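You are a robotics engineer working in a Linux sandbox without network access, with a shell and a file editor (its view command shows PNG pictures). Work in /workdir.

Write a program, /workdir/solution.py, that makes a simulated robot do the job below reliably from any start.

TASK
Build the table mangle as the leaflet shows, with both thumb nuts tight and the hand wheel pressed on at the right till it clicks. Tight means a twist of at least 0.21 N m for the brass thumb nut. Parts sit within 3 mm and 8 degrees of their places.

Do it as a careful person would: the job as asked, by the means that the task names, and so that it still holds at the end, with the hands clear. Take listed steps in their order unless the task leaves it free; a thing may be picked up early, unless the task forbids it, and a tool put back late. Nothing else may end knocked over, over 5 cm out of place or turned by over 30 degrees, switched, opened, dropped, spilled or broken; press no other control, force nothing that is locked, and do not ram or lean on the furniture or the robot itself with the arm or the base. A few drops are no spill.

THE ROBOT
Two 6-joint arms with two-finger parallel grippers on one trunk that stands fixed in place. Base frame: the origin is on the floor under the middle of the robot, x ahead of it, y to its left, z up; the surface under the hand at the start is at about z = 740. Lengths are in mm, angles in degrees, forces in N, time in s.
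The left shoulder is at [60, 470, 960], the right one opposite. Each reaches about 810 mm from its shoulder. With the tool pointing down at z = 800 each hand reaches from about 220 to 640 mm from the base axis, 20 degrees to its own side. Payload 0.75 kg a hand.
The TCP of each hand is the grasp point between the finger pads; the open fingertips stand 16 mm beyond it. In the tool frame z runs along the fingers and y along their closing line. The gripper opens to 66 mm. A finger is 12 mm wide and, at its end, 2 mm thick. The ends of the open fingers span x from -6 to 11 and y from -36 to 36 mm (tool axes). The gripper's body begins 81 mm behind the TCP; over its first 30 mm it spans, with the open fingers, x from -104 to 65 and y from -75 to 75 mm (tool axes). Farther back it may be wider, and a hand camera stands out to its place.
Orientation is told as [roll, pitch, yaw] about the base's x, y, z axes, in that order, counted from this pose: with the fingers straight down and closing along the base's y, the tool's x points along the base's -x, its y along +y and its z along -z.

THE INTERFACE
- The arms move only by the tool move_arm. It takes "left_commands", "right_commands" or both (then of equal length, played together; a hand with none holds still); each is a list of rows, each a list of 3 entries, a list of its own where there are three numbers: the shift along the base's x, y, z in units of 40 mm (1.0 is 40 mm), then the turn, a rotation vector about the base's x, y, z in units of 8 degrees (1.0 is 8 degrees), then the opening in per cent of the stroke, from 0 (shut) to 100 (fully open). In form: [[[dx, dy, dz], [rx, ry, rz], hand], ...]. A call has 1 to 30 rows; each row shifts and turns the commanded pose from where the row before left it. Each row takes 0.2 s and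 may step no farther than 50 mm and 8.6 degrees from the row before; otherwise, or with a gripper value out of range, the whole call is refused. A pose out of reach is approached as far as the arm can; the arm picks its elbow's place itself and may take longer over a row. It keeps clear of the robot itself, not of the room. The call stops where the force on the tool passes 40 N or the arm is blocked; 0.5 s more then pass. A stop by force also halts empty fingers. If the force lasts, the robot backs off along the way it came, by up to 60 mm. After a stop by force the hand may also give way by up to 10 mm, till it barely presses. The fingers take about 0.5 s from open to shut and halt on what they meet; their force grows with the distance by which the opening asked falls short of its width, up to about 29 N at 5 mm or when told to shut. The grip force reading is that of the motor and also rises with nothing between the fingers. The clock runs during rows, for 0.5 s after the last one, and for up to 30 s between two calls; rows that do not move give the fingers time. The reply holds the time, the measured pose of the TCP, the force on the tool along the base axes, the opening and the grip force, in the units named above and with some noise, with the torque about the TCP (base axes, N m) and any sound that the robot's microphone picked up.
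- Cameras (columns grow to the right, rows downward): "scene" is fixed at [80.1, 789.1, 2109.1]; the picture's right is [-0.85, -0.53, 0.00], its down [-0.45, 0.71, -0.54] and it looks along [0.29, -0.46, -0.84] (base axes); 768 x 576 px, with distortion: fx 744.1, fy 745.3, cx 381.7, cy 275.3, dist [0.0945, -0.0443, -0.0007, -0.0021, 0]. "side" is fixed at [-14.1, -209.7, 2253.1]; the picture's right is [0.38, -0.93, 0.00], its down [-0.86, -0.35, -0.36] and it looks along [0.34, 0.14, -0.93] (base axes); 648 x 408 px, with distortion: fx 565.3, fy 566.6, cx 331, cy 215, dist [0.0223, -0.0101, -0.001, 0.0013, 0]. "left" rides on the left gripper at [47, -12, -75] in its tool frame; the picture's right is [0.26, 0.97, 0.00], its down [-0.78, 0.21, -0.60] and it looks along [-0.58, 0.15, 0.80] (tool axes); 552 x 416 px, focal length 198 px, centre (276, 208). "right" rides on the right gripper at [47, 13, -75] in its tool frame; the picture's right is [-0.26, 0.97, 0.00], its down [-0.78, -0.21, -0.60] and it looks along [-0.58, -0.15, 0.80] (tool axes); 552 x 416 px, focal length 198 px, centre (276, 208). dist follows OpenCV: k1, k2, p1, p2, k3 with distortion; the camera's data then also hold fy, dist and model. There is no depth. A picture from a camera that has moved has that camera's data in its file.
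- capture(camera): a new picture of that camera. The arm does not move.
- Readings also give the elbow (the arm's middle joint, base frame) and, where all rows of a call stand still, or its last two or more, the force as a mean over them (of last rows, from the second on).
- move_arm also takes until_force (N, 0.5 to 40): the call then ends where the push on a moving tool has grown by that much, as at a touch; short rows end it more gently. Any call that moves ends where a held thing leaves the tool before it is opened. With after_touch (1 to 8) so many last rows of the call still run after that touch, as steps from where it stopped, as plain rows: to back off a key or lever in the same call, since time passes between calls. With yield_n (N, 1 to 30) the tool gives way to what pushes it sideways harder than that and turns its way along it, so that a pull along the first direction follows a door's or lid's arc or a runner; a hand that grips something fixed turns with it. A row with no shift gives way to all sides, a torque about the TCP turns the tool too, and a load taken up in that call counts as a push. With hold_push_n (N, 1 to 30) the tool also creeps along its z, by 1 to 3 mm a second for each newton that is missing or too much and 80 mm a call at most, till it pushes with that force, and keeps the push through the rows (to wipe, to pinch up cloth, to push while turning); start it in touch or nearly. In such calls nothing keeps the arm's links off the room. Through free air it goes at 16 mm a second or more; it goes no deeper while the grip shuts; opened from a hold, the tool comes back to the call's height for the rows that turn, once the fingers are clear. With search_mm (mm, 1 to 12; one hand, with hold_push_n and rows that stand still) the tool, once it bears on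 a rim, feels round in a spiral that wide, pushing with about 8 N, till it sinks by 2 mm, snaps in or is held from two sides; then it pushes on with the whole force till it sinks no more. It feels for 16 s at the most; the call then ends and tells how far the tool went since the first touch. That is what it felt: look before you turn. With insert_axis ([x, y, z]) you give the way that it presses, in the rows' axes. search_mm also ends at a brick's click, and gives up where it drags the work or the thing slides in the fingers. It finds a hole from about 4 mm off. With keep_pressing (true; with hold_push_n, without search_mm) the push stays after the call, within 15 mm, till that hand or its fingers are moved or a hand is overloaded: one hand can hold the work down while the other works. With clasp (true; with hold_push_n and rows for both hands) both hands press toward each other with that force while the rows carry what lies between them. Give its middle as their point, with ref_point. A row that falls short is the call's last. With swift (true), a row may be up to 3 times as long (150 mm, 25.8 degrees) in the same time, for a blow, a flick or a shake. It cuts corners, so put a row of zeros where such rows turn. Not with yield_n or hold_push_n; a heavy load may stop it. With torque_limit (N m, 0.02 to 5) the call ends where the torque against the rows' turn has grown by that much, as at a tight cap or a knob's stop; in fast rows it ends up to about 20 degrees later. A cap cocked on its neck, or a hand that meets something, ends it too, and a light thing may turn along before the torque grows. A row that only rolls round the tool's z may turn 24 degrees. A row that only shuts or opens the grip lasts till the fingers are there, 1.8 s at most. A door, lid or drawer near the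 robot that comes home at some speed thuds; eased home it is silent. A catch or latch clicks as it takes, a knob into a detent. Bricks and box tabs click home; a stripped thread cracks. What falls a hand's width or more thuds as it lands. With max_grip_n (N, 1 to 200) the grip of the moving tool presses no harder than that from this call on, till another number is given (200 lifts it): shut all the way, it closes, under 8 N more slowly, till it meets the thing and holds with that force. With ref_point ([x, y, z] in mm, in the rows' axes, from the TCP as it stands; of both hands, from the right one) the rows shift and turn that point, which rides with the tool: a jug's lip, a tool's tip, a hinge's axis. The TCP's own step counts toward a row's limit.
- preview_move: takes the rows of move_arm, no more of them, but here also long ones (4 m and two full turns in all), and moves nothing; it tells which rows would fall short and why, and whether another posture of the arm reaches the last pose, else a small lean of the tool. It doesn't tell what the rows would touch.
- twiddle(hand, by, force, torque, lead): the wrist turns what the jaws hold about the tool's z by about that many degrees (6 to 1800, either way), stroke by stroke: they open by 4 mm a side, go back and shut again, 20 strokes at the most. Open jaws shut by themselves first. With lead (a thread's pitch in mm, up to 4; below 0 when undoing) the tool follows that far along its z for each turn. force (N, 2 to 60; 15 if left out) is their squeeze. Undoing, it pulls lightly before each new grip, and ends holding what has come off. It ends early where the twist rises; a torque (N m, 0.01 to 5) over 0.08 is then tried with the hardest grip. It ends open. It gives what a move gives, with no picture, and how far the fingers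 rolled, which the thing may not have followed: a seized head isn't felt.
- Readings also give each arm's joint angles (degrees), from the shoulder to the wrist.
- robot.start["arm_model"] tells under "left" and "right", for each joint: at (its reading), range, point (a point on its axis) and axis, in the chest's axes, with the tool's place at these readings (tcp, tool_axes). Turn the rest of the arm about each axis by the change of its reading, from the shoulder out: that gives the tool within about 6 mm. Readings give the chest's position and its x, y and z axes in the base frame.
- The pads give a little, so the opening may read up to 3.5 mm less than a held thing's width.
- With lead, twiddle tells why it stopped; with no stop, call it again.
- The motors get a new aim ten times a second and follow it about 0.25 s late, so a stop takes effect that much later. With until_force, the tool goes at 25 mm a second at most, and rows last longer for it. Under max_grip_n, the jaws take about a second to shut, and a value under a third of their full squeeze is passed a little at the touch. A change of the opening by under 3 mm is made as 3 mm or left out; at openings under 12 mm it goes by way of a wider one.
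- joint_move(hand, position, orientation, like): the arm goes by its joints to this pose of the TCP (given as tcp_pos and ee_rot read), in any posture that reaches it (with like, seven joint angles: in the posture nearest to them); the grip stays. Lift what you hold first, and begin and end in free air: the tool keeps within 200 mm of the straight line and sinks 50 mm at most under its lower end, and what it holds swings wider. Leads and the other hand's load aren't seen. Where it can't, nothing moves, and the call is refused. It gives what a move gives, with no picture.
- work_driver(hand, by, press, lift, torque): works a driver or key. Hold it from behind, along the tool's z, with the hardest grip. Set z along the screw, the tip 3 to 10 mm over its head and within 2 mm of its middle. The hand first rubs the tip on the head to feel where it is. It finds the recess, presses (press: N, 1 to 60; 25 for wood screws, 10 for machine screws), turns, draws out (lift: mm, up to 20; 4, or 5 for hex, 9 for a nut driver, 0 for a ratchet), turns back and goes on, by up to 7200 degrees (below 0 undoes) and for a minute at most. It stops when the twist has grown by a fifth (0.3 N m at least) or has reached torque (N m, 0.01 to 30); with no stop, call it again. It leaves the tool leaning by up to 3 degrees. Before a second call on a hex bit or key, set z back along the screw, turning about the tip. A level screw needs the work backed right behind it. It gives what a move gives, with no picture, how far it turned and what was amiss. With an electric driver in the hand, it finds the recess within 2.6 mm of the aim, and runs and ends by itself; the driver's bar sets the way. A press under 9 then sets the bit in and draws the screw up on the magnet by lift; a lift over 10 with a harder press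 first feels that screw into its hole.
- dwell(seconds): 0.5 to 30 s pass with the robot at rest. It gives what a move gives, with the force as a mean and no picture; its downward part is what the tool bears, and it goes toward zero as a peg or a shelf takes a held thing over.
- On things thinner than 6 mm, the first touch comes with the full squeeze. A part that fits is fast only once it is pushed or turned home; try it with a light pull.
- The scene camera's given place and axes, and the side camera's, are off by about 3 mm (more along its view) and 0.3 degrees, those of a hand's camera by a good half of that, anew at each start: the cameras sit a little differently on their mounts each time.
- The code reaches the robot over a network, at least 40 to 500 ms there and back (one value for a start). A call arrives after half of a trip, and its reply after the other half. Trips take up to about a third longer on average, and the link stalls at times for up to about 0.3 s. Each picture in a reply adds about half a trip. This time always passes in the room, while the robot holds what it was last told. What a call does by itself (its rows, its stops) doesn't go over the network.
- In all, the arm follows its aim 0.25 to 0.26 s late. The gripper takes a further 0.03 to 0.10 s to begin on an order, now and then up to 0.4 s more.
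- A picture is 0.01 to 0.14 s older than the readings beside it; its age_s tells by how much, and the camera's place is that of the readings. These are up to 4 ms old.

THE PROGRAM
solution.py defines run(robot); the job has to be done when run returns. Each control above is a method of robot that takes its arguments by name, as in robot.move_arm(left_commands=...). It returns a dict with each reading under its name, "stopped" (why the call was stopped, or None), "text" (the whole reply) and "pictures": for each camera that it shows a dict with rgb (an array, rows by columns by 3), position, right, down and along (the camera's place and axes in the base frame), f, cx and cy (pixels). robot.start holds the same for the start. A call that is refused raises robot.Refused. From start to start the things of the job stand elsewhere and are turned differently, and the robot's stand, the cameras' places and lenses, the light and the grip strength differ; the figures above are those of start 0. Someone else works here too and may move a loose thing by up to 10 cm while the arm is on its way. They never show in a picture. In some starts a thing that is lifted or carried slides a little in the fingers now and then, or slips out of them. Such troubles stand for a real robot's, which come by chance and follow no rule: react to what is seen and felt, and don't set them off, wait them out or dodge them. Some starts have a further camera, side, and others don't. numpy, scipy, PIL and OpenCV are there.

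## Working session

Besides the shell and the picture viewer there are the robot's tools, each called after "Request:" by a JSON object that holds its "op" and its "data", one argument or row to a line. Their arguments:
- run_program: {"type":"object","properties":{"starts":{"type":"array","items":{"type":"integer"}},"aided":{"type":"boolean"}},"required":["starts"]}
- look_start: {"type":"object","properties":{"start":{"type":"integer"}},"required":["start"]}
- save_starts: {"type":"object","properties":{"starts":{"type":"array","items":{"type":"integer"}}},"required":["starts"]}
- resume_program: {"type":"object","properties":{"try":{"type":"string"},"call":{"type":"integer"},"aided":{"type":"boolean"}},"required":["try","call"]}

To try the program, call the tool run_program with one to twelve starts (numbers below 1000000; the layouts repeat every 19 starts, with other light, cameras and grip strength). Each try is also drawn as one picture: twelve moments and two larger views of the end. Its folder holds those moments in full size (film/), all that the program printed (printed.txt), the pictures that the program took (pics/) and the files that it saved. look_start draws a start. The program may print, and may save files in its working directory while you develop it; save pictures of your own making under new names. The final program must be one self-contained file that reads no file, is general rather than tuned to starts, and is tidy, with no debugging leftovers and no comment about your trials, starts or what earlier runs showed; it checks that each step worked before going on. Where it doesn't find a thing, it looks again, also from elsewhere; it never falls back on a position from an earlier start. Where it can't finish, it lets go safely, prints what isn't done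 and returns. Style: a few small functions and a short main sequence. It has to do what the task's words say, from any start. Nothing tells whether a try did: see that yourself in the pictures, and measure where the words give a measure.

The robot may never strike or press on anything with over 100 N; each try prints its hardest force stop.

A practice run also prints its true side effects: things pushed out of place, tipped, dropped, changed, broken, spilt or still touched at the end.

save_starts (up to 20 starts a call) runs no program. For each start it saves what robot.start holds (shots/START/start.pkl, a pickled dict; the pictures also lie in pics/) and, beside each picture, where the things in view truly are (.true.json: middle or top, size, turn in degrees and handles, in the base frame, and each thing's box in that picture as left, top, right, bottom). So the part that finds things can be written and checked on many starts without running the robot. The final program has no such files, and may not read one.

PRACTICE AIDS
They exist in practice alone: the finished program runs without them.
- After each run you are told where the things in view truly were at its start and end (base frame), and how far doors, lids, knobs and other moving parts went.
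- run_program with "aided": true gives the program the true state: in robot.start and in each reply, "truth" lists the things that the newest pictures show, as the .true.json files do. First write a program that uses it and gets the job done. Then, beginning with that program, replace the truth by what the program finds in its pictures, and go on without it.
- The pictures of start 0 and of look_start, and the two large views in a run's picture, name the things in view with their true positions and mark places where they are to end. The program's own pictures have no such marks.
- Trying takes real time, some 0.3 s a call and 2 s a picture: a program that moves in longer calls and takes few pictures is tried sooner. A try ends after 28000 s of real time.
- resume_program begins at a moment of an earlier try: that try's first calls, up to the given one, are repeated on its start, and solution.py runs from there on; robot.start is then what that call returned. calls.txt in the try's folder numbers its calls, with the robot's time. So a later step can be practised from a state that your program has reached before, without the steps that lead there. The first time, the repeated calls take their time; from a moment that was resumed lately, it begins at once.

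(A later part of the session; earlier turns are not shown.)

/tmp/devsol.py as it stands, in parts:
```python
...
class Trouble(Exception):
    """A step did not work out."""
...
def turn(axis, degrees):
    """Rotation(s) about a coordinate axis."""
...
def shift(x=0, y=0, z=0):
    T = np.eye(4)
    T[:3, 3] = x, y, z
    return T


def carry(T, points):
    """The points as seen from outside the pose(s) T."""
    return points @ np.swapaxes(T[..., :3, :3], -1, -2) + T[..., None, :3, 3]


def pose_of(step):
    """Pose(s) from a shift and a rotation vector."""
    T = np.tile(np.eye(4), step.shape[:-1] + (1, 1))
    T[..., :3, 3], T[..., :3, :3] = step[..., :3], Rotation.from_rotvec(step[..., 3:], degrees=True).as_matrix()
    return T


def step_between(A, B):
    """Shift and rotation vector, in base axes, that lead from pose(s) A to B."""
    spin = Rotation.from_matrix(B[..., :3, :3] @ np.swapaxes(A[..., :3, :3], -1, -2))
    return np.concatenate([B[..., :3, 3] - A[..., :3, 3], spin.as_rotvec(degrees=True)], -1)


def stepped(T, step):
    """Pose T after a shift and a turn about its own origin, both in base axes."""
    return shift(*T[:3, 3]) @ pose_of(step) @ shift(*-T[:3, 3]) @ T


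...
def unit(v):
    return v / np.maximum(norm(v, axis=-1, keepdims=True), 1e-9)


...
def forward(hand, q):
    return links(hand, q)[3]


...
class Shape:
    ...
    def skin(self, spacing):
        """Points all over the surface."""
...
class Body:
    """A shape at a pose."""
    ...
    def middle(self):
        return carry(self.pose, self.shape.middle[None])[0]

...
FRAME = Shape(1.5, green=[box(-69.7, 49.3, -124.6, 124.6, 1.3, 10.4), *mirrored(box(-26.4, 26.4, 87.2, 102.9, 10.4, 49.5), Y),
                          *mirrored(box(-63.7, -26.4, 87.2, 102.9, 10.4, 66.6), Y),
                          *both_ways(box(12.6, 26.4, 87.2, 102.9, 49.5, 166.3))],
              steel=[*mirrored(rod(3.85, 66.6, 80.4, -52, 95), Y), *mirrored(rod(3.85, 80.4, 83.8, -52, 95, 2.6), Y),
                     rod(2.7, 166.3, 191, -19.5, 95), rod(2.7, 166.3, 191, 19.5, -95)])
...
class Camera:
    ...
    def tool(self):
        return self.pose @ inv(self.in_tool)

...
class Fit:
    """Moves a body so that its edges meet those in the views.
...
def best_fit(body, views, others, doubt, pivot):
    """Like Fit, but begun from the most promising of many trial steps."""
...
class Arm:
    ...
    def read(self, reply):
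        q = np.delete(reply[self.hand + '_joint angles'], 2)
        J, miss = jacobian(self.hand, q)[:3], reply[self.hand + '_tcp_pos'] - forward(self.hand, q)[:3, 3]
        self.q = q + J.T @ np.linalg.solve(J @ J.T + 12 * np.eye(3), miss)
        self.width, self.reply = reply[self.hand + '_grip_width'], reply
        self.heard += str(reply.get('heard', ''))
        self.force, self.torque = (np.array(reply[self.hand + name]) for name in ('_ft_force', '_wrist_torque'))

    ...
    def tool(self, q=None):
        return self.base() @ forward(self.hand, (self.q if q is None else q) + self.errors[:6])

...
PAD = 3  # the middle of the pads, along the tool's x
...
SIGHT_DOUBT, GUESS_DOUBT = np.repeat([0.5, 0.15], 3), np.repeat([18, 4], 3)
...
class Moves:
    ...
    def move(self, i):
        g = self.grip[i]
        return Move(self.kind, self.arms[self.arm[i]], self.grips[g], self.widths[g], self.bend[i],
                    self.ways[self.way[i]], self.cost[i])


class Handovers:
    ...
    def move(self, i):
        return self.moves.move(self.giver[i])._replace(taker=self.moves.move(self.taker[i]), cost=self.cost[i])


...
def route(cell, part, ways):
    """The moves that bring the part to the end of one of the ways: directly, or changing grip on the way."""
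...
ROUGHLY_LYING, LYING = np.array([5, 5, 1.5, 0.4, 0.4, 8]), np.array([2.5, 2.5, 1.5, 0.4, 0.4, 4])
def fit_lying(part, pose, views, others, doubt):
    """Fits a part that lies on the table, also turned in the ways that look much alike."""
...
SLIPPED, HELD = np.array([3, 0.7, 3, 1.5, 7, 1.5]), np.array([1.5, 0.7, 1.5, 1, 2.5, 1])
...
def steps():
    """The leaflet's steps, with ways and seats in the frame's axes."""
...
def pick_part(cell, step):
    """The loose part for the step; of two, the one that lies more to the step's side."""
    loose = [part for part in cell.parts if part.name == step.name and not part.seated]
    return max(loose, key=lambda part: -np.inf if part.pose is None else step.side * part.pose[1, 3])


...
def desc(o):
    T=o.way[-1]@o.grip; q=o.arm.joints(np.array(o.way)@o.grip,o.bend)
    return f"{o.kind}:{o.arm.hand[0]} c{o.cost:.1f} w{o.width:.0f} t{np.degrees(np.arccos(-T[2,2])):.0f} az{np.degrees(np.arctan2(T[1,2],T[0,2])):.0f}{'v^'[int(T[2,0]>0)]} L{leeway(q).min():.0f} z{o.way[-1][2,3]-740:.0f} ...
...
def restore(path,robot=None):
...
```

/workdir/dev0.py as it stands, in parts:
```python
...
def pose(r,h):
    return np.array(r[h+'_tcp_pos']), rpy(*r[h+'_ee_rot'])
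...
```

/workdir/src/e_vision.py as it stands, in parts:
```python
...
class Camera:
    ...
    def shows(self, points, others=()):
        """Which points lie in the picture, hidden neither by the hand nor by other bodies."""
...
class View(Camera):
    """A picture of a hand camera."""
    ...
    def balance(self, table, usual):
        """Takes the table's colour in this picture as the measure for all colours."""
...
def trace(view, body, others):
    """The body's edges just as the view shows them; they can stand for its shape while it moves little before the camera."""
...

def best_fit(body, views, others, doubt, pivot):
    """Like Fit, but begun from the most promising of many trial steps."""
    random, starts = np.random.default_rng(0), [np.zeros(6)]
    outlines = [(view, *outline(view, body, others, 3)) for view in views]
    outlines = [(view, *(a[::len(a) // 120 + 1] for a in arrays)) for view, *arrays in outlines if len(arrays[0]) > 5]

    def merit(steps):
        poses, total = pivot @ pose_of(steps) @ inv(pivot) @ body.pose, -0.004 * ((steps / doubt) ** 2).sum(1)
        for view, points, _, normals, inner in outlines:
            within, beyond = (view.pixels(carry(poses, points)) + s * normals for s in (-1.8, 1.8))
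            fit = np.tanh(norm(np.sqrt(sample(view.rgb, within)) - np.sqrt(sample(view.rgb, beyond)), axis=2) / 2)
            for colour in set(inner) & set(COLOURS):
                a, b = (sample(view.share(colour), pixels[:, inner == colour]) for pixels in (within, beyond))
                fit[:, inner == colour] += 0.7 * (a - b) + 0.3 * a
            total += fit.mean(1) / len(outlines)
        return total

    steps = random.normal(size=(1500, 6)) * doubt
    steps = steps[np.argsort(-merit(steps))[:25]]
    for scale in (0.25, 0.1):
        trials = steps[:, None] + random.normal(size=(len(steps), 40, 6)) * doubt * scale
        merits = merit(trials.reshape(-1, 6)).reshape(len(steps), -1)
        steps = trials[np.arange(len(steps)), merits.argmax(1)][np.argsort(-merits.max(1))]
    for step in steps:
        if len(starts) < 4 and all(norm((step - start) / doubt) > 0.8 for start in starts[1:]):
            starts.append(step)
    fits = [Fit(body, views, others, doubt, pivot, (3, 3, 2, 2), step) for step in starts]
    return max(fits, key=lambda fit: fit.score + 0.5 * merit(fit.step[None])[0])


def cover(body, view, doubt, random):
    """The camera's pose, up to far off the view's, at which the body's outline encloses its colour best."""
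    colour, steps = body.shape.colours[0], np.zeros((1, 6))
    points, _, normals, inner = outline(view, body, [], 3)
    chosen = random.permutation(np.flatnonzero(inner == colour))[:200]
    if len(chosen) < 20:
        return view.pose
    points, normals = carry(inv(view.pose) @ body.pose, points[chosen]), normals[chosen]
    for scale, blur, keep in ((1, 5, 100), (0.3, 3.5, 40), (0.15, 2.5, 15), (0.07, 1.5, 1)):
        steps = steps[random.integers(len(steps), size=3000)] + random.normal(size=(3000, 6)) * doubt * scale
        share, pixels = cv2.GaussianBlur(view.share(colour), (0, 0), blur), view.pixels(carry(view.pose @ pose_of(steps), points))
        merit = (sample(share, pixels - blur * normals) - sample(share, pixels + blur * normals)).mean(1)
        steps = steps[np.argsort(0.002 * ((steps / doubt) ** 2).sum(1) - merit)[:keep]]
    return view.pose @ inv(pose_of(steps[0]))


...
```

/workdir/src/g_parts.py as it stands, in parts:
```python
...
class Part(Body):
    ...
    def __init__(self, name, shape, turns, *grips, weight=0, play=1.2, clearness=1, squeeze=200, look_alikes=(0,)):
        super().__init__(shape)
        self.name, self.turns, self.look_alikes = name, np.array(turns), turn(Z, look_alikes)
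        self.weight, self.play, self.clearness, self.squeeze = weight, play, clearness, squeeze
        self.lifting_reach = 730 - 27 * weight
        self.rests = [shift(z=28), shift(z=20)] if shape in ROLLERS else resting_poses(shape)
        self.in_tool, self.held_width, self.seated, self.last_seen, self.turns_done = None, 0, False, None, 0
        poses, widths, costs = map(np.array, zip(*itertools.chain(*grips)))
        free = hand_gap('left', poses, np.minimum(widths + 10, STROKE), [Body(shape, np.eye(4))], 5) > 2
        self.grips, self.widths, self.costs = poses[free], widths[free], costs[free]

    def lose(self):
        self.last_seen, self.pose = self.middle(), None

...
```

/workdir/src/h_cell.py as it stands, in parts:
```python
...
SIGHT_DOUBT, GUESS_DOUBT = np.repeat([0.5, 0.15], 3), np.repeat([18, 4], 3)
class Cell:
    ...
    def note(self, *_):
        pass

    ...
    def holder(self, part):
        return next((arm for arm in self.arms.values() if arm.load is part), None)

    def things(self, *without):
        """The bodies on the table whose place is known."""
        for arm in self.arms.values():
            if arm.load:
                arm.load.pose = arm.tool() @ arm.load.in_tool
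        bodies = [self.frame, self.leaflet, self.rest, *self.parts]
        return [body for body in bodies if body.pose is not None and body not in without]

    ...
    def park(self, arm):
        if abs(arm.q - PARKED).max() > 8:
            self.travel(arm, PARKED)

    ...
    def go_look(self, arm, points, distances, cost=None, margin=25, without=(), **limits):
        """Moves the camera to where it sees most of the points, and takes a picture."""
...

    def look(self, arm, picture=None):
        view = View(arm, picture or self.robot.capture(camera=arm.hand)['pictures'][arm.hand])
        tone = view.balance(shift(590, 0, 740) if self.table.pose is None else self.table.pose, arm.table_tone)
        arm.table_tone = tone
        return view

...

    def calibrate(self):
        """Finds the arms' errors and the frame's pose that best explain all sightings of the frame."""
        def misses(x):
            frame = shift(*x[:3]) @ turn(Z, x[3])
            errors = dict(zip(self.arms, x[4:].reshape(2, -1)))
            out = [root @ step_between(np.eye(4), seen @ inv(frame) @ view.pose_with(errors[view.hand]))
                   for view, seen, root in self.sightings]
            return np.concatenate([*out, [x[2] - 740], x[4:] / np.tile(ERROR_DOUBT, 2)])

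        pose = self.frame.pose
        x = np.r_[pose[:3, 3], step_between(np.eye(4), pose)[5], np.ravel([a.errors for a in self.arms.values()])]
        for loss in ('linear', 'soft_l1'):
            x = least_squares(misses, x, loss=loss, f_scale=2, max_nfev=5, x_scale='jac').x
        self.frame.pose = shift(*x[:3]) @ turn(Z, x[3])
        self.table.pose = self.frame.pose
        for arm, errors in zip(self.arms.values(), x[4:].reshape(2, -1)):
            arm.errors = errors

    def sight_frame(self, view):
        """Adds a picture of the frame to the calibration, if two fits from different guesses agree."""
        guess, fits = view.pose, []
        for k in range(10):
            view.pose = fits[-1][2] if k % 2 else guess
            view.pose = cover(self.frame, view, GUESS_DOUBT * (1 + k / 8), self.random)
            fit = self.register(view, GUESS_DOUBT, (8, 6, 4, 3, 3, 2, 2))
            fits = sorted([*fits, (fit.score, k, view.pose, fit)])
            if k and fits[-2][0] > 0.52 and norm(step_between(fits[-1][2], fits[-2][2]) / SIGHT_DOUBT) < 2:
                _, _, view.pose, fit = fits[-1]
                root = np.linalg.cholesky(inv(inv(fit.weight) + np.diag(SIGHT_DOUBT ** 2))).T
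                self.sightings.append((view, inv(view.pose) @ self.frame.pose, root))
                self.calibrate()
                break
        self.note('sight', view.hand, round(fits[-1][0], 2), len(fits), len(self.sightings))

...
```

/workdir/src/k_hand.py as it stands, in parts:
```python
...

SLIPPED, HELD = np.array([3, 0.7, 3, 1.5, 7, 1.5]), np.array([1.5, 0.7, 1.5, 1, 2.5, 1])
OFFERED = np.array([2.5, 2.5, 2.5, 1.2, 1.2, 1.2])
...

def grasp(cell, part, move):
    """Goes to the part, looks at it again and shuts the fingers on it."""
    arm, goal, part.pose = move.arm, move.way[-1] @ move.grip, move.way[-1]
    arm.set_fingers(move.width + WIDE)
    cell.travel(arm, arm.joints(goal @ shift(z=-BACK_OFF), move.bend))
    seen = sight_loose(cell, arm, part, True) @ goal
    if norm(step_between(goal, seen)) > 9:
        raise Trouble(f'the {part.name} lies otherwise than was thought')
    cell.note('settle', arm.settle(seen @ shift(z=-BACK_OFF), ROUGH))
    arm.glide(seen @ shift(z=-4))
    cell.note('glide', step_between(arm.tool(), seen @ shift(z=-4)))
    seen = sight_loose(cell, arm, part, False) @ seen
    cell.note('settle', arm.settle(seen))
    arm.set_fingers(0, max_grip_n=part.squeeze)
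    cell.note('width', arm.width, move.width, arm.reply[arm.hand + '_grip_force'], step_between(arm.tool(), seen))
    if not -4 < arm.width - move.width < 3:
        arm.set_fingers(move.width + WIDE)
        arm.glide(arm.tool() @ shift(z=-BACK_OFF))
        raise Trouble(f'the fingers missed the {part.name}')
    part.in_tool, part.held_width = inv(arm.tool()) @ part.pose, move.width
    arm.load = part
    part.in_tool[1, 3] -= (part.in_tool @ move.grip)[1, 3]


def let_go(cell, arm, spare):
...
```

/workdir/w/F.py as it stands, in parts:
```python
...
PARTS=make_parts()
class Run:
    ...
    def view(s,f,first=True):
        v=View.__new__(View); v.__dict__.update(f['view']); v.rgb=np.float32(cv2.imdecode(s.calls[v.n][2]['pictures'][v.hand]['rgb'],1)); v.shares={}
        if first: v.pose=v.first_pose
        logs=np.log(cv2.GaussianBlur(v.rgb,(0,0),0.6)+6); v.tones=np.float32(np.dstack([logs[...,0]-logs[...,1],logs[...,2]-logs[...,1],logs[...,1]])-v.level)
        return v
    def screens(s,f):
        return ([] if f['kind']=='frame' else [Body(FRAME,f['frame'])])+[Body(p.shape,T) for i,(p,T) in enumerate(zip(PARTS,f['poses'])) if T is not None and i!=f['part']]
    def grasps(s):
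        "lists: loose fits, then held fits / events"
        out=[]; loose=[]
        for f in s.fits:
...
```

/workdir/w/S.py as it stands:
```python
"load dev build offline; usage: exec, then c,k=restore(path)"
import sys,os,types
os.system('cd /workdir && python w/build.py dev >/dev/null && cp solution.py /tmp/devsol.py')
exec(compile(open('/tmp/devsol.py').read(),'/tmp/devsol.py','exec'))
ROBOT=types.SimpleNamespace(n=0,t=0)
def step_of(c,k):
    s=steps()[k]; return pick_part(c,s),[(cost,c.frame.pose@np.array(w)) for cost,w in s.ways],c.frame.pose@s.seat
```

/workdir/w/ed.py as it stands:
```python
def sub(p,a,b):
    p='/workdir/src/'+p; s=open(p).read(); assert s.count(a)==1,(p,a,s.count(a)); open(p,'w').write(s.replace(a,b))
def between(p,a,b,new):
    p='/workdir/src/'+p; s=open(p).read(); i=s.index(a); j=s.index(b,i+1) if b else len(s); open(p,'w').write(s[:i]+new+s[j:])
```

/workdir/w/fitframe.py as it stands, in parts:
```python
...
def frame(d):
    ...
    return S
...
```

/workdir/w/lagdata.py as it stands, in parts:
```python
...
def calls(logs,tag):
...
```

```bash
cd /workdir; cat > w/t4.py <<'E'
exec(open('/workdir/w/F.py').read())
rows=[]
for run in sys.argv[1:]:
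    R=Run('047_start'+run)
    for loose,rest in R.grasps():
        held=list(itertools.takewhile(lambda f:f['kind']=='held',[f for f in rest if f['kind'] in('held','poke','misfit')]))[:3]
        if not held: continue
        f0=held[0]; v0=R.view(f0); S=PARTS[f0['part']].shape; it0=inv(v0.tool())@f0['before']; out=[]
        sl=unit(carry(it0,S.middle[None])[0]-v0.in_tool[:3,3])
        def dev(it):
            d=step_between(it0@shift(*S.middle),it@shift(*S.middle)); return f'{d[:3]@sl:+.1f},{d[4]:+.1f}'
        for f in held:
            v=R.view(f); fit=Fit(Body(S,v.tool()@it0),[v],R.screens(f),HELD,v.tool()@shift(PAD,0,6)); out.append(dev(inv(v.tool())@fit.pose))
        a,b=loose; vs=[R.view(a),R.view(b)]; body=Body(S,b['pose'])
        j=Fit(body,vs,R.screens(b),LYING*[1,1,1,2,2,1],shift(*body.middle()))
        pk=sum(f['kind']=='poke' for f in rest)
        rows.append(f"{f0['name'][:8]:8} {run}@{f0['n']:<4} el{np.degrees(np.arcsin(-(v0.tool()[:3,:3]@sl)[2])):3.0f} z{b['pose'][2,3]-740:+.1f} joint {dev(it0@inv(b['pose'])@j.pose)} held {'  '.join(out)} {'*'*min(pk,9)}")
print('\n'.join(r for r in sorted(rows) if r[:3] in('bea','buf','pre') and float(r.split('el')[1][:3])<30))
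E
python w/t4.py 39 40 41 42 44 46 47 48 50 52
```

```text
bearing  39@206  el 10 z-0.3 joint +0.1,+0.1 held +0.5,+1.8  +0.5,+0.4  +0.7,+1.8 
bearing  40@192  el 15 z-0.7 joint +0.1,-0.0 held +1.1,-0.1  +0.4,+0.6  +0.5,+0.5 ******
bearing  42@167  el 16 z-1.0 joint +0.2,-0.1 held +0.7,+0.1  +0.5,+0.1  +0.5,+0.3 ****
bearing  44@230  el 16 z-0.4 joint -0.0,-0.1 held +0.0,+0.0  -0.3,+1.4  -0.3,+1.1 *********
bearing  46@158  el 10 z-0.3 joint +0.1,-0.2 held +0.4,+0.3  +0.2,+0.3  +0.5,+0.1 
bearing  47@231  el 16 z-0.2 joint -0.1,+0.0 held +0.1,+1.2  -0.3,+1.3  -0.2,+1.3 
bearing  48@164  el 11 z-0.1 joint +0.3,-0.0 held +0.2,-0.5  -0.8,+0.4  -0.8,+1.1 *
bearing  48@232  el 10 z-0.4 joint +0.1,-0.1 held +0.2,+3.3  +0.5,+3.2  +0.7,+3.1 
bearing  50@217  el 11 z-0.4 joint -0.5,+0.1 held +0.3,+0.6  +0.7,+1.8  +0.4,+1.3 
bearing  52@160  el 10 z-0.1 joint +0.1,+0.0 held +0.2,+0.8  +1.5,+1.8  +1.6,+2.5 
bearing  52@216  el 15 z-0.2 joint -0.1,+0.0 held +0.5,+1.1  +0.3,+0.8  +0.3,+1.2 
buffer   41@438  el 10 z+0.4 joint +0.1,-0.2 held +1.6,+3.3  -2.2,+3.1  -2.0,+3.2 
buffer   44@1350 el 11 z+0.0 joint -0.0,+0.1 held +0.4,-0.4  -2.4,+2.4  -0.9,+0.1 ***
buffer   46@437  el 10 z+0.7 joint -0.5,+0.6 held -0.4,+2.2  -0.5,+2.2  -0.6,+2.4 **
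buffer   47@443  el 10 z-0.0 joint +0.3,+0.1 held +1.0,+3.1  -1.8,+2.6  -1.6,+2.2 **
buffer   48@475  el 11 z+0.3 joint -0.2,-0.1 held -1.8,-1.3  -3.0,+3.2  -2.3,+3.3 ********
buffer   50@538  el 10 z+0.2 joint -0.7,+0.4 held -0.2,+1.6  -0.6,+2.0  -0.4,+2.2 
buffer   52@582  el 10 z-0.3 joint -1.0,+0.9 held -2.1,+2.5  -2.6,+2.5  -2.0,+2.5 ***
pressure 39@336  el  8 z-0.1 joint +0.1,-0.4 held +0.6,-0.1  +0.7,+0.5  +0.8,-0.1 
pressure 41@364  el 12 z-0.8 joint -0.1,-0.2 held +0.9,-0.5  +0.5,+0.9  -0.3,+0.8 
pressure 44@1239 el 12 z-0.9 joint -0.2,-0.3 held +0.4,-0.8  +0.6,-0.2 
pressure 47@365  el 13 z-1.3 joint -0.7,+0.2 held -0.4,+0.9  -0.2,+0.8  -0.1,+0.9 
pressure 48@387  el  8 z-0.3 joint -0.1,-0.4 held +0.5,-0.2  +0.4,+0.4  +0.2,+0.4 
pressure 50@454  el  8 z-0.3 joint -0.2,-0.6 held +0.6,-0.7  +0.0,+0.8  +0.3,+0.0 
pressure 52@413  el  7 z-0.9 joint +0.0,-0.5 held -0.1,-0.1  -0.1,-0.2  -0.2,+0.1 *****
```

```bash
cd /workdir; cat > w/t5.py <<'E'
exec(open('/workdir/w/F.py').read())
rows=[]; M={}
for run in sys.argv[1:]:
    R=Run('047_start'+run); st=R.calls[0][2]
    for loose,rest in R.grasps():
        fr=list(itertools.takewhile(lambda f:f['kind']=='frame',[f for f in rest if f['kind'] in('frame','poke','misfit')]))[:2]
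        name=[f['name'] for f in rest if f['kind']=='held'][:1]
        for f in loose+fr:
            V=f['view']; mount=np.median([g['view']['as_read'] for g in R.fits if 'view' in g and g['view']['hand']==V['hand']],0)
            M.setdefault((f['kind'],R.calls[V['n']-1][0]),[]).append(norm((V['as_read']-mount)[:3,3]))
        if len(fr)<2: continue
        out=[]
        for f in fr:
            v=R.view(f); h=[g for g in rest if g['kind']=='held' and g['n']==f['n']][0]; m=Body(PARTS[h['part']].shape,h['pose']).middle()
            mloc=carry(inv(v.pose),m[None]); 
            if f is fr[0]: base=v.pose@inv(forward(v.hand,v.q))
            else: v.pose=inv(fr[0]['view']['pose']@inv(fr[0]['view']['first_pose']))@v.pose
            scr=[b for b in R.screens(f) if b.pose is not f['poses'][h['part']]]+[Body(PARTS[h['part']].shape,v.pose@inv(h['view']['first_pose'])@h['pose'])]
            F=Body(FRAME,f['frame']); a=Fit(F,[v],scr,2*SIGHT_DOUBT,v.pose); b=best_fit(F,[v],scr,2*SIGHT_DOUBT,v.pose)
            c=lambda fit:(carry(f['frame']@inv(fit.pose)@v.pose,mloc)-carry(v.pose,mloc))[0]
            out.append(f'{a.score:.2f} {b.score:.2f} n{b.expected:<3} {c(b)}'+(f' was {c(a)}' if norm(c(a)-c(b))>0.6 else ''))
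        rows.append(f"{name[0][:7]:7} {run}@{fr[0]['n']:<4} {v.hand[0]} {' | '.join(out)} {'*'*min(sum(f['kind']=='poke' for f in rest),9)}".replace('[ ','[').replace('  ',' '))
for k,x in M.items(): print(k,len(x),np.round(np.percentile(x,[50,90,100])*100))
print('\n'.join(r for r in sorted(rows) if r[:3] in('buf','thu','fee','top') or 'was' in r))
E
python w/t5.py 39 41 44 47 48 50 52
```

```text
('loose', 'move_arm') 209 [ 30.  53. 149.]
('frame', 'move_arm') 165 [ 32.  70. 308.]
('loose', 'joint_move') 27 [ 43.  64. 396.]
('frame', 'joint_move') 11 [26. 49. 71.]
bearing 44@239 l 0.49 0.85 n288 [-2.2 -3.2 0.2] was [-0.4 0.2 -1.1] | 0.84 0.86 n229 [0.  1.9 -0.2] *********
bearing 47@237 l 0.34 0.54 n158 [0.4 1.1 -0.3] was [-0.1 0.9 0.2] | 0.34 0.54 n161 [0.5 1.2 -0.4] was [-0.3 0.5 0.2] 
buffer 39@422 l 0.64 0.67 n221 [0.4 -0.3 0.1] | 0.67 0.69 n260 [0.4 -0.  0.2] 
buffer 39@462 l 0.80 0.80 n369 [-0. -0.1 -0.5] | 0.80 0.81 n381 [0. -0.2 -0.1] 
buffer 41@445 r 0.76 0.74 n76 [0.4 -0.7 -1.2] | 0.79 0.79 n70 [0.4 -0.5 -0.7] 
buffer 41@494 l 0.75 0.76 n387 [0.1 -0.9 -0.2] | 0.69 0.71 n443 [0. -0.9 -0.5] *
buffer 44@1356 r 0.57 0.60 n78 [-0.5 -0.9 0.7] | 0.50 0.51 n72 [-0.1 -0.9 0.4] ***
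buffer 47@450 r 0.72 0.72 n75 [-0. -1.6 -0.3] | 0.65 0.81 n70 [0.6 -1.3 -0.5] **
buffer 47@546 l 0.65 0.65 n401 [0.3 0.6 -0.2] | 0.69 0.66 n404 [0.3 0.3 -0.2] 
buffer 48@482 r 0.15 0.63 n74 [-0.8 -2.3 -0.3] was [-0.1 -0. -0.2] | 0.34 0.56 n70 [-0.5 -2.5 -0.4] was [0.1 -0.6 -0.6] ********
buffer 50@544 r 0.58 0.62 n78 [-0.6 -0.9 -0.7] | 0.64 0.66 n73 [-0.6 -0.8 -0.8] 
buffer 50@591 l 0.73 0.78 n409 [0.2 -1.1 0.3] | 0.76 0.77 n401 [0.4 -1.1 0.2] 
buffer 52@588 r 0.65 0.66 n78 [-0.7 -0.  0.2] | 0.65 0.66 n67 [0. -0.2 -0.1] was [0.9 -0.2 -0.5] ***
buffer 52@692 l 0.74 0.76 n366 [0.2 -0.1 -0.4] | 0.72 0.73 n366 [0. -0.4 -0.3] *
drip pa 52@130 l 0.72 0.73 n46 [-0.1 1.4 -0.1] was [-0.1 0.3 -0.1] | 0.57 0.68 n27 [-0.4 -0.2 -0.1] 
feed bo 39@919 r 0.45 0.46 n268 [0.1 -0.3 -0.5] | 0.42 0.48 n224 [0. -0.2 -0.5] ***
feed bo 41@1102 l 0.62 0.56 n54 [0. -0.1 -0.5] | 0.57 0.54 n83 [-1.8 -1.4 -0.8] was [-0.1 -0.4 -0.2] 
feed bo 41@928 r 0.66 0.68 n287 [0.5 0. -0.4] | 0.62 0.62 n310 [0.2 0. -0.4] *****
feed bo 47@917 r 0.58 0.65 n292 [0.3 0. 0.3] | 0.65 0.65 n311 [0.1 0. 0.2] *
feed bo 50@1166 r 0.56 0.49 n96 [-1.3 -0.8 -0.5] was [-0.4 -0. -0.4] | 0.29 0.37 n47 [-0.7 -0.2 -0.9] was [0.  0. -0.7] **
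feed bo 52@1070 r 0.57 0.58 n283 [0.2 0.2 -0.1] | 0.57 0.60 n309 [0. 0.1 0. ] 
grey ro 47@291 l 0.49 0.68 n231 [0.9 1. -0.2] was [0.3 0.3 -0. ] | 0.58 0.65 n135 [1. -0.2 0.5] 
grey ro 48@305 l 0.71 0.75 n229 [0.5 -0.3 0.7] | 0.66 0.69 n150 [0.9 -0.5 0.4] was [0.1 -0.7 0.2] 
pressur 47@371 l 0.53 0.53 n183 [0.9 0.3 0.7] was [1.  0.4 -0. ] | 0.57 0.61 n158 [0.8 0.3 -0. ] 
pressur 48@393 l 0.20 0.67 n149 [0.6 -3.1 0.6] was [0.4 0.2 0.6] | 0.59 0.61 n156 [0.2 -0.2 0.1] 
pressur 50@460 l 0.28 0.43 n194 [0.9 1.4 2.2] was [0.2 0.5 0.1] | 0.36 0.67 n165 [3.4 1.5 0.3] was [0.6 1.1 0.3] 
pressur 52@420 l 0.19 0.65 n143 [1.4 -2.1 3.2] was [0.2 -0.7 0. ] | 0.64 0.59 n152 [-0.3 0.3 0. ] *****
thumb n 39@536 r 0.53 0.66 n110 [-0.2 -0.7 -0.6] | 0.59 0.58 n115 [0.2 -0.6 0.4] ***
thumb n 39@743 l 0.80 0.80 n161 [-0. -0.3 -0.3] | 0.83 0.83 n178 [-0. -0.1 -0. ] ***
thumb n 41@636 r 0.82 0.82 n201 [0.1 -0.3 -0.1] | 0.83 0.85 n194 [0.2 -0.3 -0.2] 
thumb n 41@778 l 0.69 0.70 n165 [0.2 -0.7 0.2] | 0.68 0.71 n163 [0.6 -0.9 0.1] *
thumb n 47@629 r 0.70 0.74 n174 [0.6 -1. -0.3] | 0.66 0.72 n172 [0.6 -0.8 -0.4] 
thumb n 47@764 l 0.62 0.64 n180 [0.2 0. 0. ] | 0.58 0.59 n135 [0. -0. -0.1] *
thumb n 50@1000 l 0.79 0.80 n177 [0.1 -0.2 0.2] | 0.80 0.82 n181 [0.1 -0.4 0.3] *
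thumb n 50@800 r 0.73 0.76 n213 [-0.3 -0.3 -0.2] | 0.75 0.75 n212 [-0.4 -0.3 -0.2] ***
thumb n 52@812 r 0.66 0.68 n52 [-0. -0.2 0.3] | 0.58 0.53 n39 [0.6 0.3 1.1] was [0.  0.2 -0.1] 
thumb n 52@940 l 0.64 0.65 n158 [0.2 0. -0. ] | 0.66 0.66 n202 [0.1 -0.3 0.1] 
top bar 39@500 l 0.00 0.00 n0  [0. -0. -0.] | 0.00 0.00 n0  [0. -0. 0.] 
top bar 41@551 l 0.00 0.00 n0  [0. 0. -0.] | 0.00 0.00 n0  [0. 0. 0.] *
top bar 47@586 l 0.00 0.00 n0  [0. 0. -0.] | 0.00 0.00 n0  [0. 0. -0.] 
top bar 50@638 l 0.00 0.00 n0  [0. -0. 0.] | 0.00 0.00 n0  [0. -0. 0.] ****
top bar 52@763 l 0.00 0.00 n0  [0. 0. 0.] | 0.00 0.00 n0  [0. 0. -0.] 
```

```bash
cd /workdir; python - <<'E'
exec(open('/workdir/w/ed.py').read())
between('h_cell.py','    def look(self','    def calibrate','''    def look(self, arm):
        """Takes a picture, once the arm has come to rest."""
        for _ in range(5):
            view = View(arm, self.robot.capture(camera=arm.hand)['pictures'][arm.hand])
            if norm((view.as_read - arm.mount)[:3, 3]) < 0.7:
                break
            arm.read(self.robot.dwell(seconds=1))
        arm.mount = stepped(arm.mount, 0.1 * step_between(arm.mount, view.as_read))
        arm.table_tone = view.balance(self.table.pose, arm.table_tone)
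        return view

    def register(self, view, rough=False):
        """Corrects the view's pose by the frame's edges in it."""
        given = self.frame, [view], self.screens(self.arms[view.hand], self.frame)
        if rough:
            fit = Fit(*given, GUESS_DOUBT, view.pose, (8, 6, 4, 3, 3, 2, 2))
        else:
            fit = cautious_fit(*given, 1.5 * SIGHT_DOUBT, 2 * SIGHT_DOUBT, view.pose)
        view.pose = self.frame.pose @ inv(fit.pose) @ view.pose
        return fit

''')
sub('h_cell.py','self.register(view, GUESS_DOUBT, (8, 6, 4, 3, 3, 2, 2))','self.register(view, rough=True)')
sub('e_vision.py','def best_fit(body, views, others, doubt, pivot):','def best_fit(body, views, others, doubt, pivot, reaches=(3, 3, 2, 2)):')
sub('e_vision.py','doubt, pivot, (3, 3, 2, 2), step)','doubt, pivot, reaches, step)')
sub('e_vision.py','def cover(','''def cautious_fit(body, views, others, usual, wide, pivot, reaches=(3, 2, 2)):
    """A fit within the usual doubt, unless one within the wide doubt is clearly better."""
    near, far = Fit(body, views, others, usual, pivot, reaches), best_fit(body, views, others, wide, pivot, reaches)
    return far if far.score > 1.15 * near.score and far.met > 1.15 * near.met + 6 else near


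def cover(''')
between('k_hand.py','SLIPPED, HELD','def grasp','''# How far a part may be off, in the tool's axes: as the pads shut on it, while it stays put, and when it slides.
PINCHED, HELD = np.array([0.25, 0.7, 0.25, 1, 0.3, 1]), np.array([0.15, 0.2, 0.15, 0.4, 0.3, 0.4])
SLIPPED = np.array([3, 0.4, 3, 1, 7, 1])
OFFERED = np.array([2.5, 2.5, 2.5, 1.2, 1.2, 1.2])
PADS = shift(PAD, 0, 6)


def sight_loose(cell, arm, part, first):
    """Corrects the pose of a part that is about to be taken; returns how it has moved."""
    view, giver, before = cell.look(arm), cell.holder(part), part.pose
    screens, pivot = cell.screens(arm, part), shift(*part.middle())
    if not first:
        fit = Fit(part, [view], screens, (OFFERED if giver else LYING) / 2, pivot)
    elif giver:
        fit = best_fit(part, [view], screens, OFFERED, pivot)
    else:
        fit = fit_lying(part, part.pose, [view], screens, ROUGHLY_LYING)
    cell.note('loose', part, view, fit)
    if fit.score < 0.45 * part.clearness or norm(fit.body.middle() - part.middle()) > 8:
        if not giver:
            part.lose()
        raise Trouble(f'the {part.name} was not where it had been')
    part.pose = fit.pose
    return part.pose @ inv(before)


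def retrace(part, view, screens):
    part.tracing = Body(trace(view, part, screens), part.in_tool)


def sight_pinched(cell, arm):
    """Measures how the shut fingers have lined the part up, and keeps its looks for later pictures."""
    part, view = arm.load, cell.look(arm)
    screens = cell.screens(arm, part)
    fit = Fit(part, [view], screens, PINCHED, view.tool() @ PADS)
    cell.note('held', part, view, fit)
    part.pose, part.in_tool = fit.pose, inv(view.tool()) @ fit.pose
    retrace(part, view, screens)


def find_swung(part, view, screens):
    """Looks whether a held part has swung round between the pads."""
    pivot = view.tool() @ PADS
    bodies = [Body(part.shape, pivot @ turn(Y, a) @ inv(pivot) @ part.pose) for a in range(-60, 61, 15)]
    fit = max((best_fit(body, [view], screens, 1.3 * SLIPPED, pivot) for body in bodies), key=lambda fit: fit.score * fit.met)
    if fit.score > 0.5 * part.clearness and fit.met > len(part.tracing.shape.points) / 2:
        part.pose, part.in_tool = fit.pose, inv(view.tool()) @ fit.pose
        retrace(part, view, screens)


def sight_held(cell, arm, at_frame=False):
    """Measures how the part has moved in the hand and, at the frame, where the hand truly is."""
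    part, view = arm.load, cell.look(arm)
    screens, traced = cell.screens(arm, part), Body(part.tracing.shape, view.tool() @ part.tracing.pose)
    if view.shows(carry(traced.pose, traced.shape.points), screens).sum() > 0.6 * len(traced.shape.points):
        fit = cautious_fit(traced, [view], screens, HELD, SLIPPED, view.tool() @ PADS, (3, 2, 1.5, 1.5))
        cell.note('held', part, view, fit)
        if fit.score > 0.25 * part.clearness:
            moved = PADS @ pose_of(fit.step) @ inv(PADS)
            part.in_tool, part.tracing.pose = moved @ part.in_tool, moved @ part.tracing.pose
        else:
            find_swung(part, view, screens)
    if at_frame:
        before = view.pose
        cell.note('frame', cell.frame, view, cell.register(view))
        arm.drift = view.pose @ inv(before) @ arm.drift


def sight_from_aside(cell, arm):
    """Has the other hand's camera measure where the load is, against the frame."""
    part, other = arm.load, cell.other(arm)
    cell.things()
    with contextlib.suppress(NoWay):
        view = cell.go_look(other, carry(part.pose, part.shape.skin(15)), (160, 240))
        cell.note('frame', cell.frame, view, cell.register(view))
        fit = best_fit(part, [view], cell.screens(other, part), OFFERED, shift(*part.middle()))
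        cell.note('aside', part, view, fit)
        if fit.score > 0.5 * part.clearness:
            part.in_tool = inv(arm.tool()) @ fit.pose
    cell.park(other)


''')
sub('k_hand.py','''    part.in_tool[1, 3] -= (part.in_tool @ move.grip)[1, 3]
''','''    part.in_tool[1, 3] -= (part.in_tool @ move.grip)[1, 3]
    sight_pinched(cell, arm)
''')
sub('g_parts.py','''        self.in_tool, self.held_width, self.seated, self.last_seen, self.turns_done = None, 0, False, None, 0
''','''        self.in_tool, self.tracing, self.held_width = None, None, 0
        self.seated, self.last_seen, self.turns_done = False, None, 0
''')
E
cat > w/t6.py <<'E'
exec(open('/workdir/w/S.py').read())
import time
for run in ('047_start48','047_start44'):
    c,k=restore(f'/workdir/runs/{run}/snap_107.pkl'); part=c.arms['right'].load; _,ways,_=step_of(c,7); print(pick_part(c,steps()[7]) is part, xyz(part.in_tool), xyz(c.arms['right'].tool()@part.in_tool))
    t=time.time()
    try: print([desc(m) for m in route(c,part,ways)])
    except Trouble as e: print(e)
    print(time.time()-t)
E
python w/t6.py
```

```text
False [   5.7    0.4   17.2  175.9  -28.7 -173.8] [601.5   1.8 923.8   3.3 -32.5  -1.5]
no way to bring the buffer to its place
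30.87456250190735
False [  -3.3    0.3   11.1  179.3  -10.2 -174.8] [603.7   1.4 923.    5.2 -48.8  -2. ]
no way to bring the buffer to its place
31.755375146865845
```

```bash
cd /workdir; ls; ls src w; wc -l src/*.py; cat w/go.sh; cat w/build.py; cat w/hooks.py; cat w/job.py; cat w/dump.py
```

```text
__pycache__
dev0.py
pics
runs
shots
solution.py
src
start0
w
src:
a_geo.py
b_kin.py
c_shape.py
d_models.py
e_vision.py
f_arm.py
g_parts.py
h_cell.py
i_plan.py
j_find.py
k_hand.py
l_fasten.py
l_rest.py
m_job.py

w:
F.py
P.py
S.py
__pycache__
allframes.py
an1.py
buf.py
build.py
c.png
c2.png
cal1.pkl
cal1.py
cal2.py
cal_042_start22.pkl
cal_042_start28.pkl
cal_042_start32.pkl
cal_044_start44.pkl
cal_044_start45.pkl
caltest.py
carve.py
col.pkl
col.py
cur.py
d1.py
d2.py
d3.py
d4.py
d5.py
dims.py
ds.py
dump.py
ed.py
fake.py
ff2.py
ff3.pkl
ff3.py
fitframe.py
fm_l.png
fm_r.png
frames.pkl
geo.py
go.sh
hooks.py
job.py
kc.py
kfit.py
kin.py
lagdata.py
layouts.pkl
layouts.py
lib.py
m0.png
m1.png
m2.png
m3.png
nutlib.py
o1.txt
o2.txt
out.sh
p1.py
p2.py
p_drive.py
p_path.py
p_search.py
p_views.py
patch1.py
pl.py
recal.py
refit.py
round.py
round2.py
rp.py
simctl.py
sp.py
sp2.py
st.sh
sum.py
t1.py
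t2.py
t3.py
t4.py
t5.py
t6.py
tab.py
tour.py
vox.npy
    76 src/a_geo.py
    70 src/b_kin.py
   121 src/c_shape.py
    63 src/d_models.py
   293 src/e_vision.py
   165 src/f_arm.py
   126 src/g_parts.py
   246 src/h_cell.py
   191 src/i_plan.py
   103 src/j_find.py
   323 src/k_hand.py
    80 src/l_fasten.py
    63 src/l_rest.py
    55 src/m_job.py
  1975 total
#!/bin/bash
# usage: go.sh 'python config lines'
cd /workdir; (cat w/job.py; echo "$1") > w/cur.py; python w/build.py w/cur.py
import glob,sys
mode=sys.argv[1] if len(sys.argv)>1 else 'dev'
text='\n\n'.join(open(f).read().rstrip('\n')+'\n' for f in sorted(glob.glob('/workdir/src/[a-z]_*.py')))
if mode!='final':
    text+='\n\n'+open('/workdir/w/hooks.py').read()
    if mode!='dev': text+='\n\n'+open(mode).read()
open('/workdir/solution.py','w').write(text); compile(text,'solution.py','exec'); print(len(text.splitlines()),'lines')
# ---- DEV HOOKS
import pickle,time,traceback,sys,os
np.set_printoptions(precision=1,suppress=True,linewidth=200,legacy='1.25')
_src=open('/workdir/w/P.py').read(); exec(_src[_src.index('def draw('):])
class Rec:
    def __init__(s,robot):
        s._r=robot; s.start=robot.start; s.Refused=robot.Refused; s.log=[('start',{},s.pack(robot.start))]; s.n=0; s.t=0; s.truth=robot.start.get('truth')
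    def pack(s,r):
        r=dict(r)
        if r.get('pictures'): r['pictures']={k:{**p,'rgb':cv2.imencode('.png',p['rgb'],[cv2.IMWRITE_PNG_COMPRESSION,1])[1]} for k,p in r['pictures'].items() if k in SIDE}
        return r
    def __getattr__(s,name):
        def call(**kw):
            try: r=getattr(s._r,name)(**kw)
            except s.Refused as e: s.log.append((name,kw,{'refused':str(e)})); say('REFUSED',name,e,np.array(kw.get('like',0))); raise
            s.n+=1; s.t=r.get('t',s.t); s.log.append((name,kw,s.pack(r)))
            if r.get('heard') or r.get('stopped'): say('EVENT',r.get('heard'),r.get('stopped'))
            if r.get('truth'): s.truth=r['truth']
            return r
        return call
def recorded(body):
    def run(robot):
        R=robot if type(robot).__name__=='Replay' else Rec(robot); globals()['ROBOT']=R; t=time.process_time()
        try: body(R)
        except Exception: traceback.print_exc(file=sys.stdout)
        print('cpu',round(time.process_time()-t),'calls',R.n)
        if R is not robot: pickle.dump(R.log,open('log.pkl','wb')); print('\n'*3000)
    return run
def say(*a): print(f'[{ROBOT.n} {ROBOT.t:.0f}s]',*a,flush=True)
def desc(o):
    T=o.way[-1]@o.grip; q=o.arm.joints(np.array(o.way)@o.grip,o.bend)
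    return f"{o.kind}:{o.arm.hand[0]} c{o.cost:.1f} w{o.width:.0f} t{np.degrees(np.arccos(-T[2,2])):.0f} az{np.degrees(np.arctan2(T[1,2],T[0,2])):.0f}{'v^'[int(T[2,0]>0)]} L{leeway(q).min():.0f} z{o.way[-1][2,3]-740:.0f}"+(' >'+desc(o.taker) if o.taker else '')
SHEET=[]
def note(cell,kind,*a):
    if kind=='search': say('search',a[0].name,[round(m,2) for m,_ in a[1][:4]],a[1] and round(a[1][0][1].score,2),a[1] and xyz(a[1][0][1].pose))
    elif kind=='move': say(desc(a[0]))
    elif len(a)==3 and isinstance(a[2],Fit):
        body,view,fit=a; say(kind,getattr(body,'name',''),view.hand,f'{fit.score:.2f} {fit.met}',step_between(inv(fit.pivot)@body.pose,inv(fit.pivot)@fit.pose) if kind=='held' else fit.step,'sd',np.sqrt(np.diag(inv(fit.weight))))
        b=body if kind=='frame' else fit.body
        try: SHEET.append(draw(view,[b],cell.things(body),size=330,pad=25,text=f'{ROBOT.n} {kind} {fit.score:.2f}'))
        except Exception as e: pass
    else: say(kind,*a)
Cell.note=note
def flush_sheet(name):
    if SHEET: tile(SHEET[:25],f'sheet_{name}.jpg',5); del SHEET[:25]
    if SHEET: flush_sheet(name+'b')
def snapshot(cell,k):
    names={id(p):i for i,p in enumerate(cell.parts)}
    arms={h:{**{n:v for n,v in a.__dict__.items() if n not in('robot','load','reply')},'load':names.get(id(a.load))} for h,a in cell.arms.items()}
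    parts=[{n:v for n,v in p.__dict__.items() if n in('pose','in_tool','held_width','seated','last_seen','turns_done')} for p in cell.parts]
    pickle.dump(dict(arms=arms,parts=parts,frame=cell.frame.pose,rest=cell.rest.pose,home=cell.rest_home,k=k,n=ROBOT.n,start=START),open(f'snap_{k}.pkl','wb')); say('== SNAP',k)
def restore(path,robot=None):
    import types
    S=pickle.load(open(path,'rb')); c=Cell(types.SimpleNamespace(start=S['start'])); c.robot=robot; globals()['START']=S['start']
    for p,d in zip(c.parts,S['parts']): p.__dict__.update(d)
    for h,a in c.arms.items():
        a.__dict__.update({n:v for n,v in S['arms'][h].items() if n not in('band','wound','wound_doubt')}); a.robot=robot; robot and a.read(robot.start); a.aim=S['arms'][h].get('aim',forward(h,a.q)); a.load=None if a.load is None else c.parts[a.load]
    c.frame.pose=c.table.pose=S['frame']; c.rest.pose=S['rest']; c.rest_home=S.get('home',S['rest']); c.unseen=[Body(LEAFLET_ZONE,c.frame.pose)]
    if robot: robot.n=S['n']
    return c,S['k']
def begin(robot,resume=None):
    if resume: return restore(resume,robot)
    globals()['START']={**{k:v for k,v in robot.start.items() if k!='pictures'},'pictures':{h:{**robot.start['pictures'][h],'rgb':None} for h in SIDE}}
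    c=Cell(robot); c.find_frame(); say('frame',xyz(c.frame.pose),len(c.sightings),[a.errors for a in c.arms.values()]); del SHEET[:]
    find_parts(c); return c,0
def job(robot):
    c,k0=begin(robot,RESUME); FIX(c)
    for k,step in enumerate(steps()):
        if k<k0 or k in SKIP: continue
        snapshot(c,k)
        if k>LAST: return
        say('=====',k,step.name,step.side)
        try: carry_out(c,step)
        except Trouble as t:
            say('FAILED',t); snapshot(c,100+k); return
        finally: flush_sheet(str(k))
    clear_hands(c); say('ALL DONE')
RESUME=None; LAST=99; SKIP=[]; FIX=lambda c:None
run=recorded(job)
FITS=[]; _note=Cell.note; _look=Cell.look
def look2(cell,arm,picture=None):
    v=_look(cell,arm,picture); v.level=arm.table_tone; v.first_pose=v.pose; v.n=ROBOT.n; return v
def note2(cell,kind,*a):
    if len(a)==3 and isinstance(a[2],Fit):
        body,v,fit=a; arm=cell.arms[v.hand]
        FITS.append(dict(n=ROBOT.n,kind=kind,name=getattr(body,'name','frame'),part=cell.parts.index(body) if body in cell.parts else -1,before=body.pose,pose=fit.pose,score=fit.score,
            view={k:x for k,x in v.__dict__.items() if k not in('rgb','tones','shares')},poses=[p.pose for p in cell.parts],frame=cell.frame.pose,rest=cell.rest.pose,tool=arm.tool()))
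    elif kind in('width','poke','misfit'): FITS.append(dict(n=ROBOT.n,kind=kind))
    _note(cell,kind,*a)
Cell.note=note2; Cell.look=look2
```

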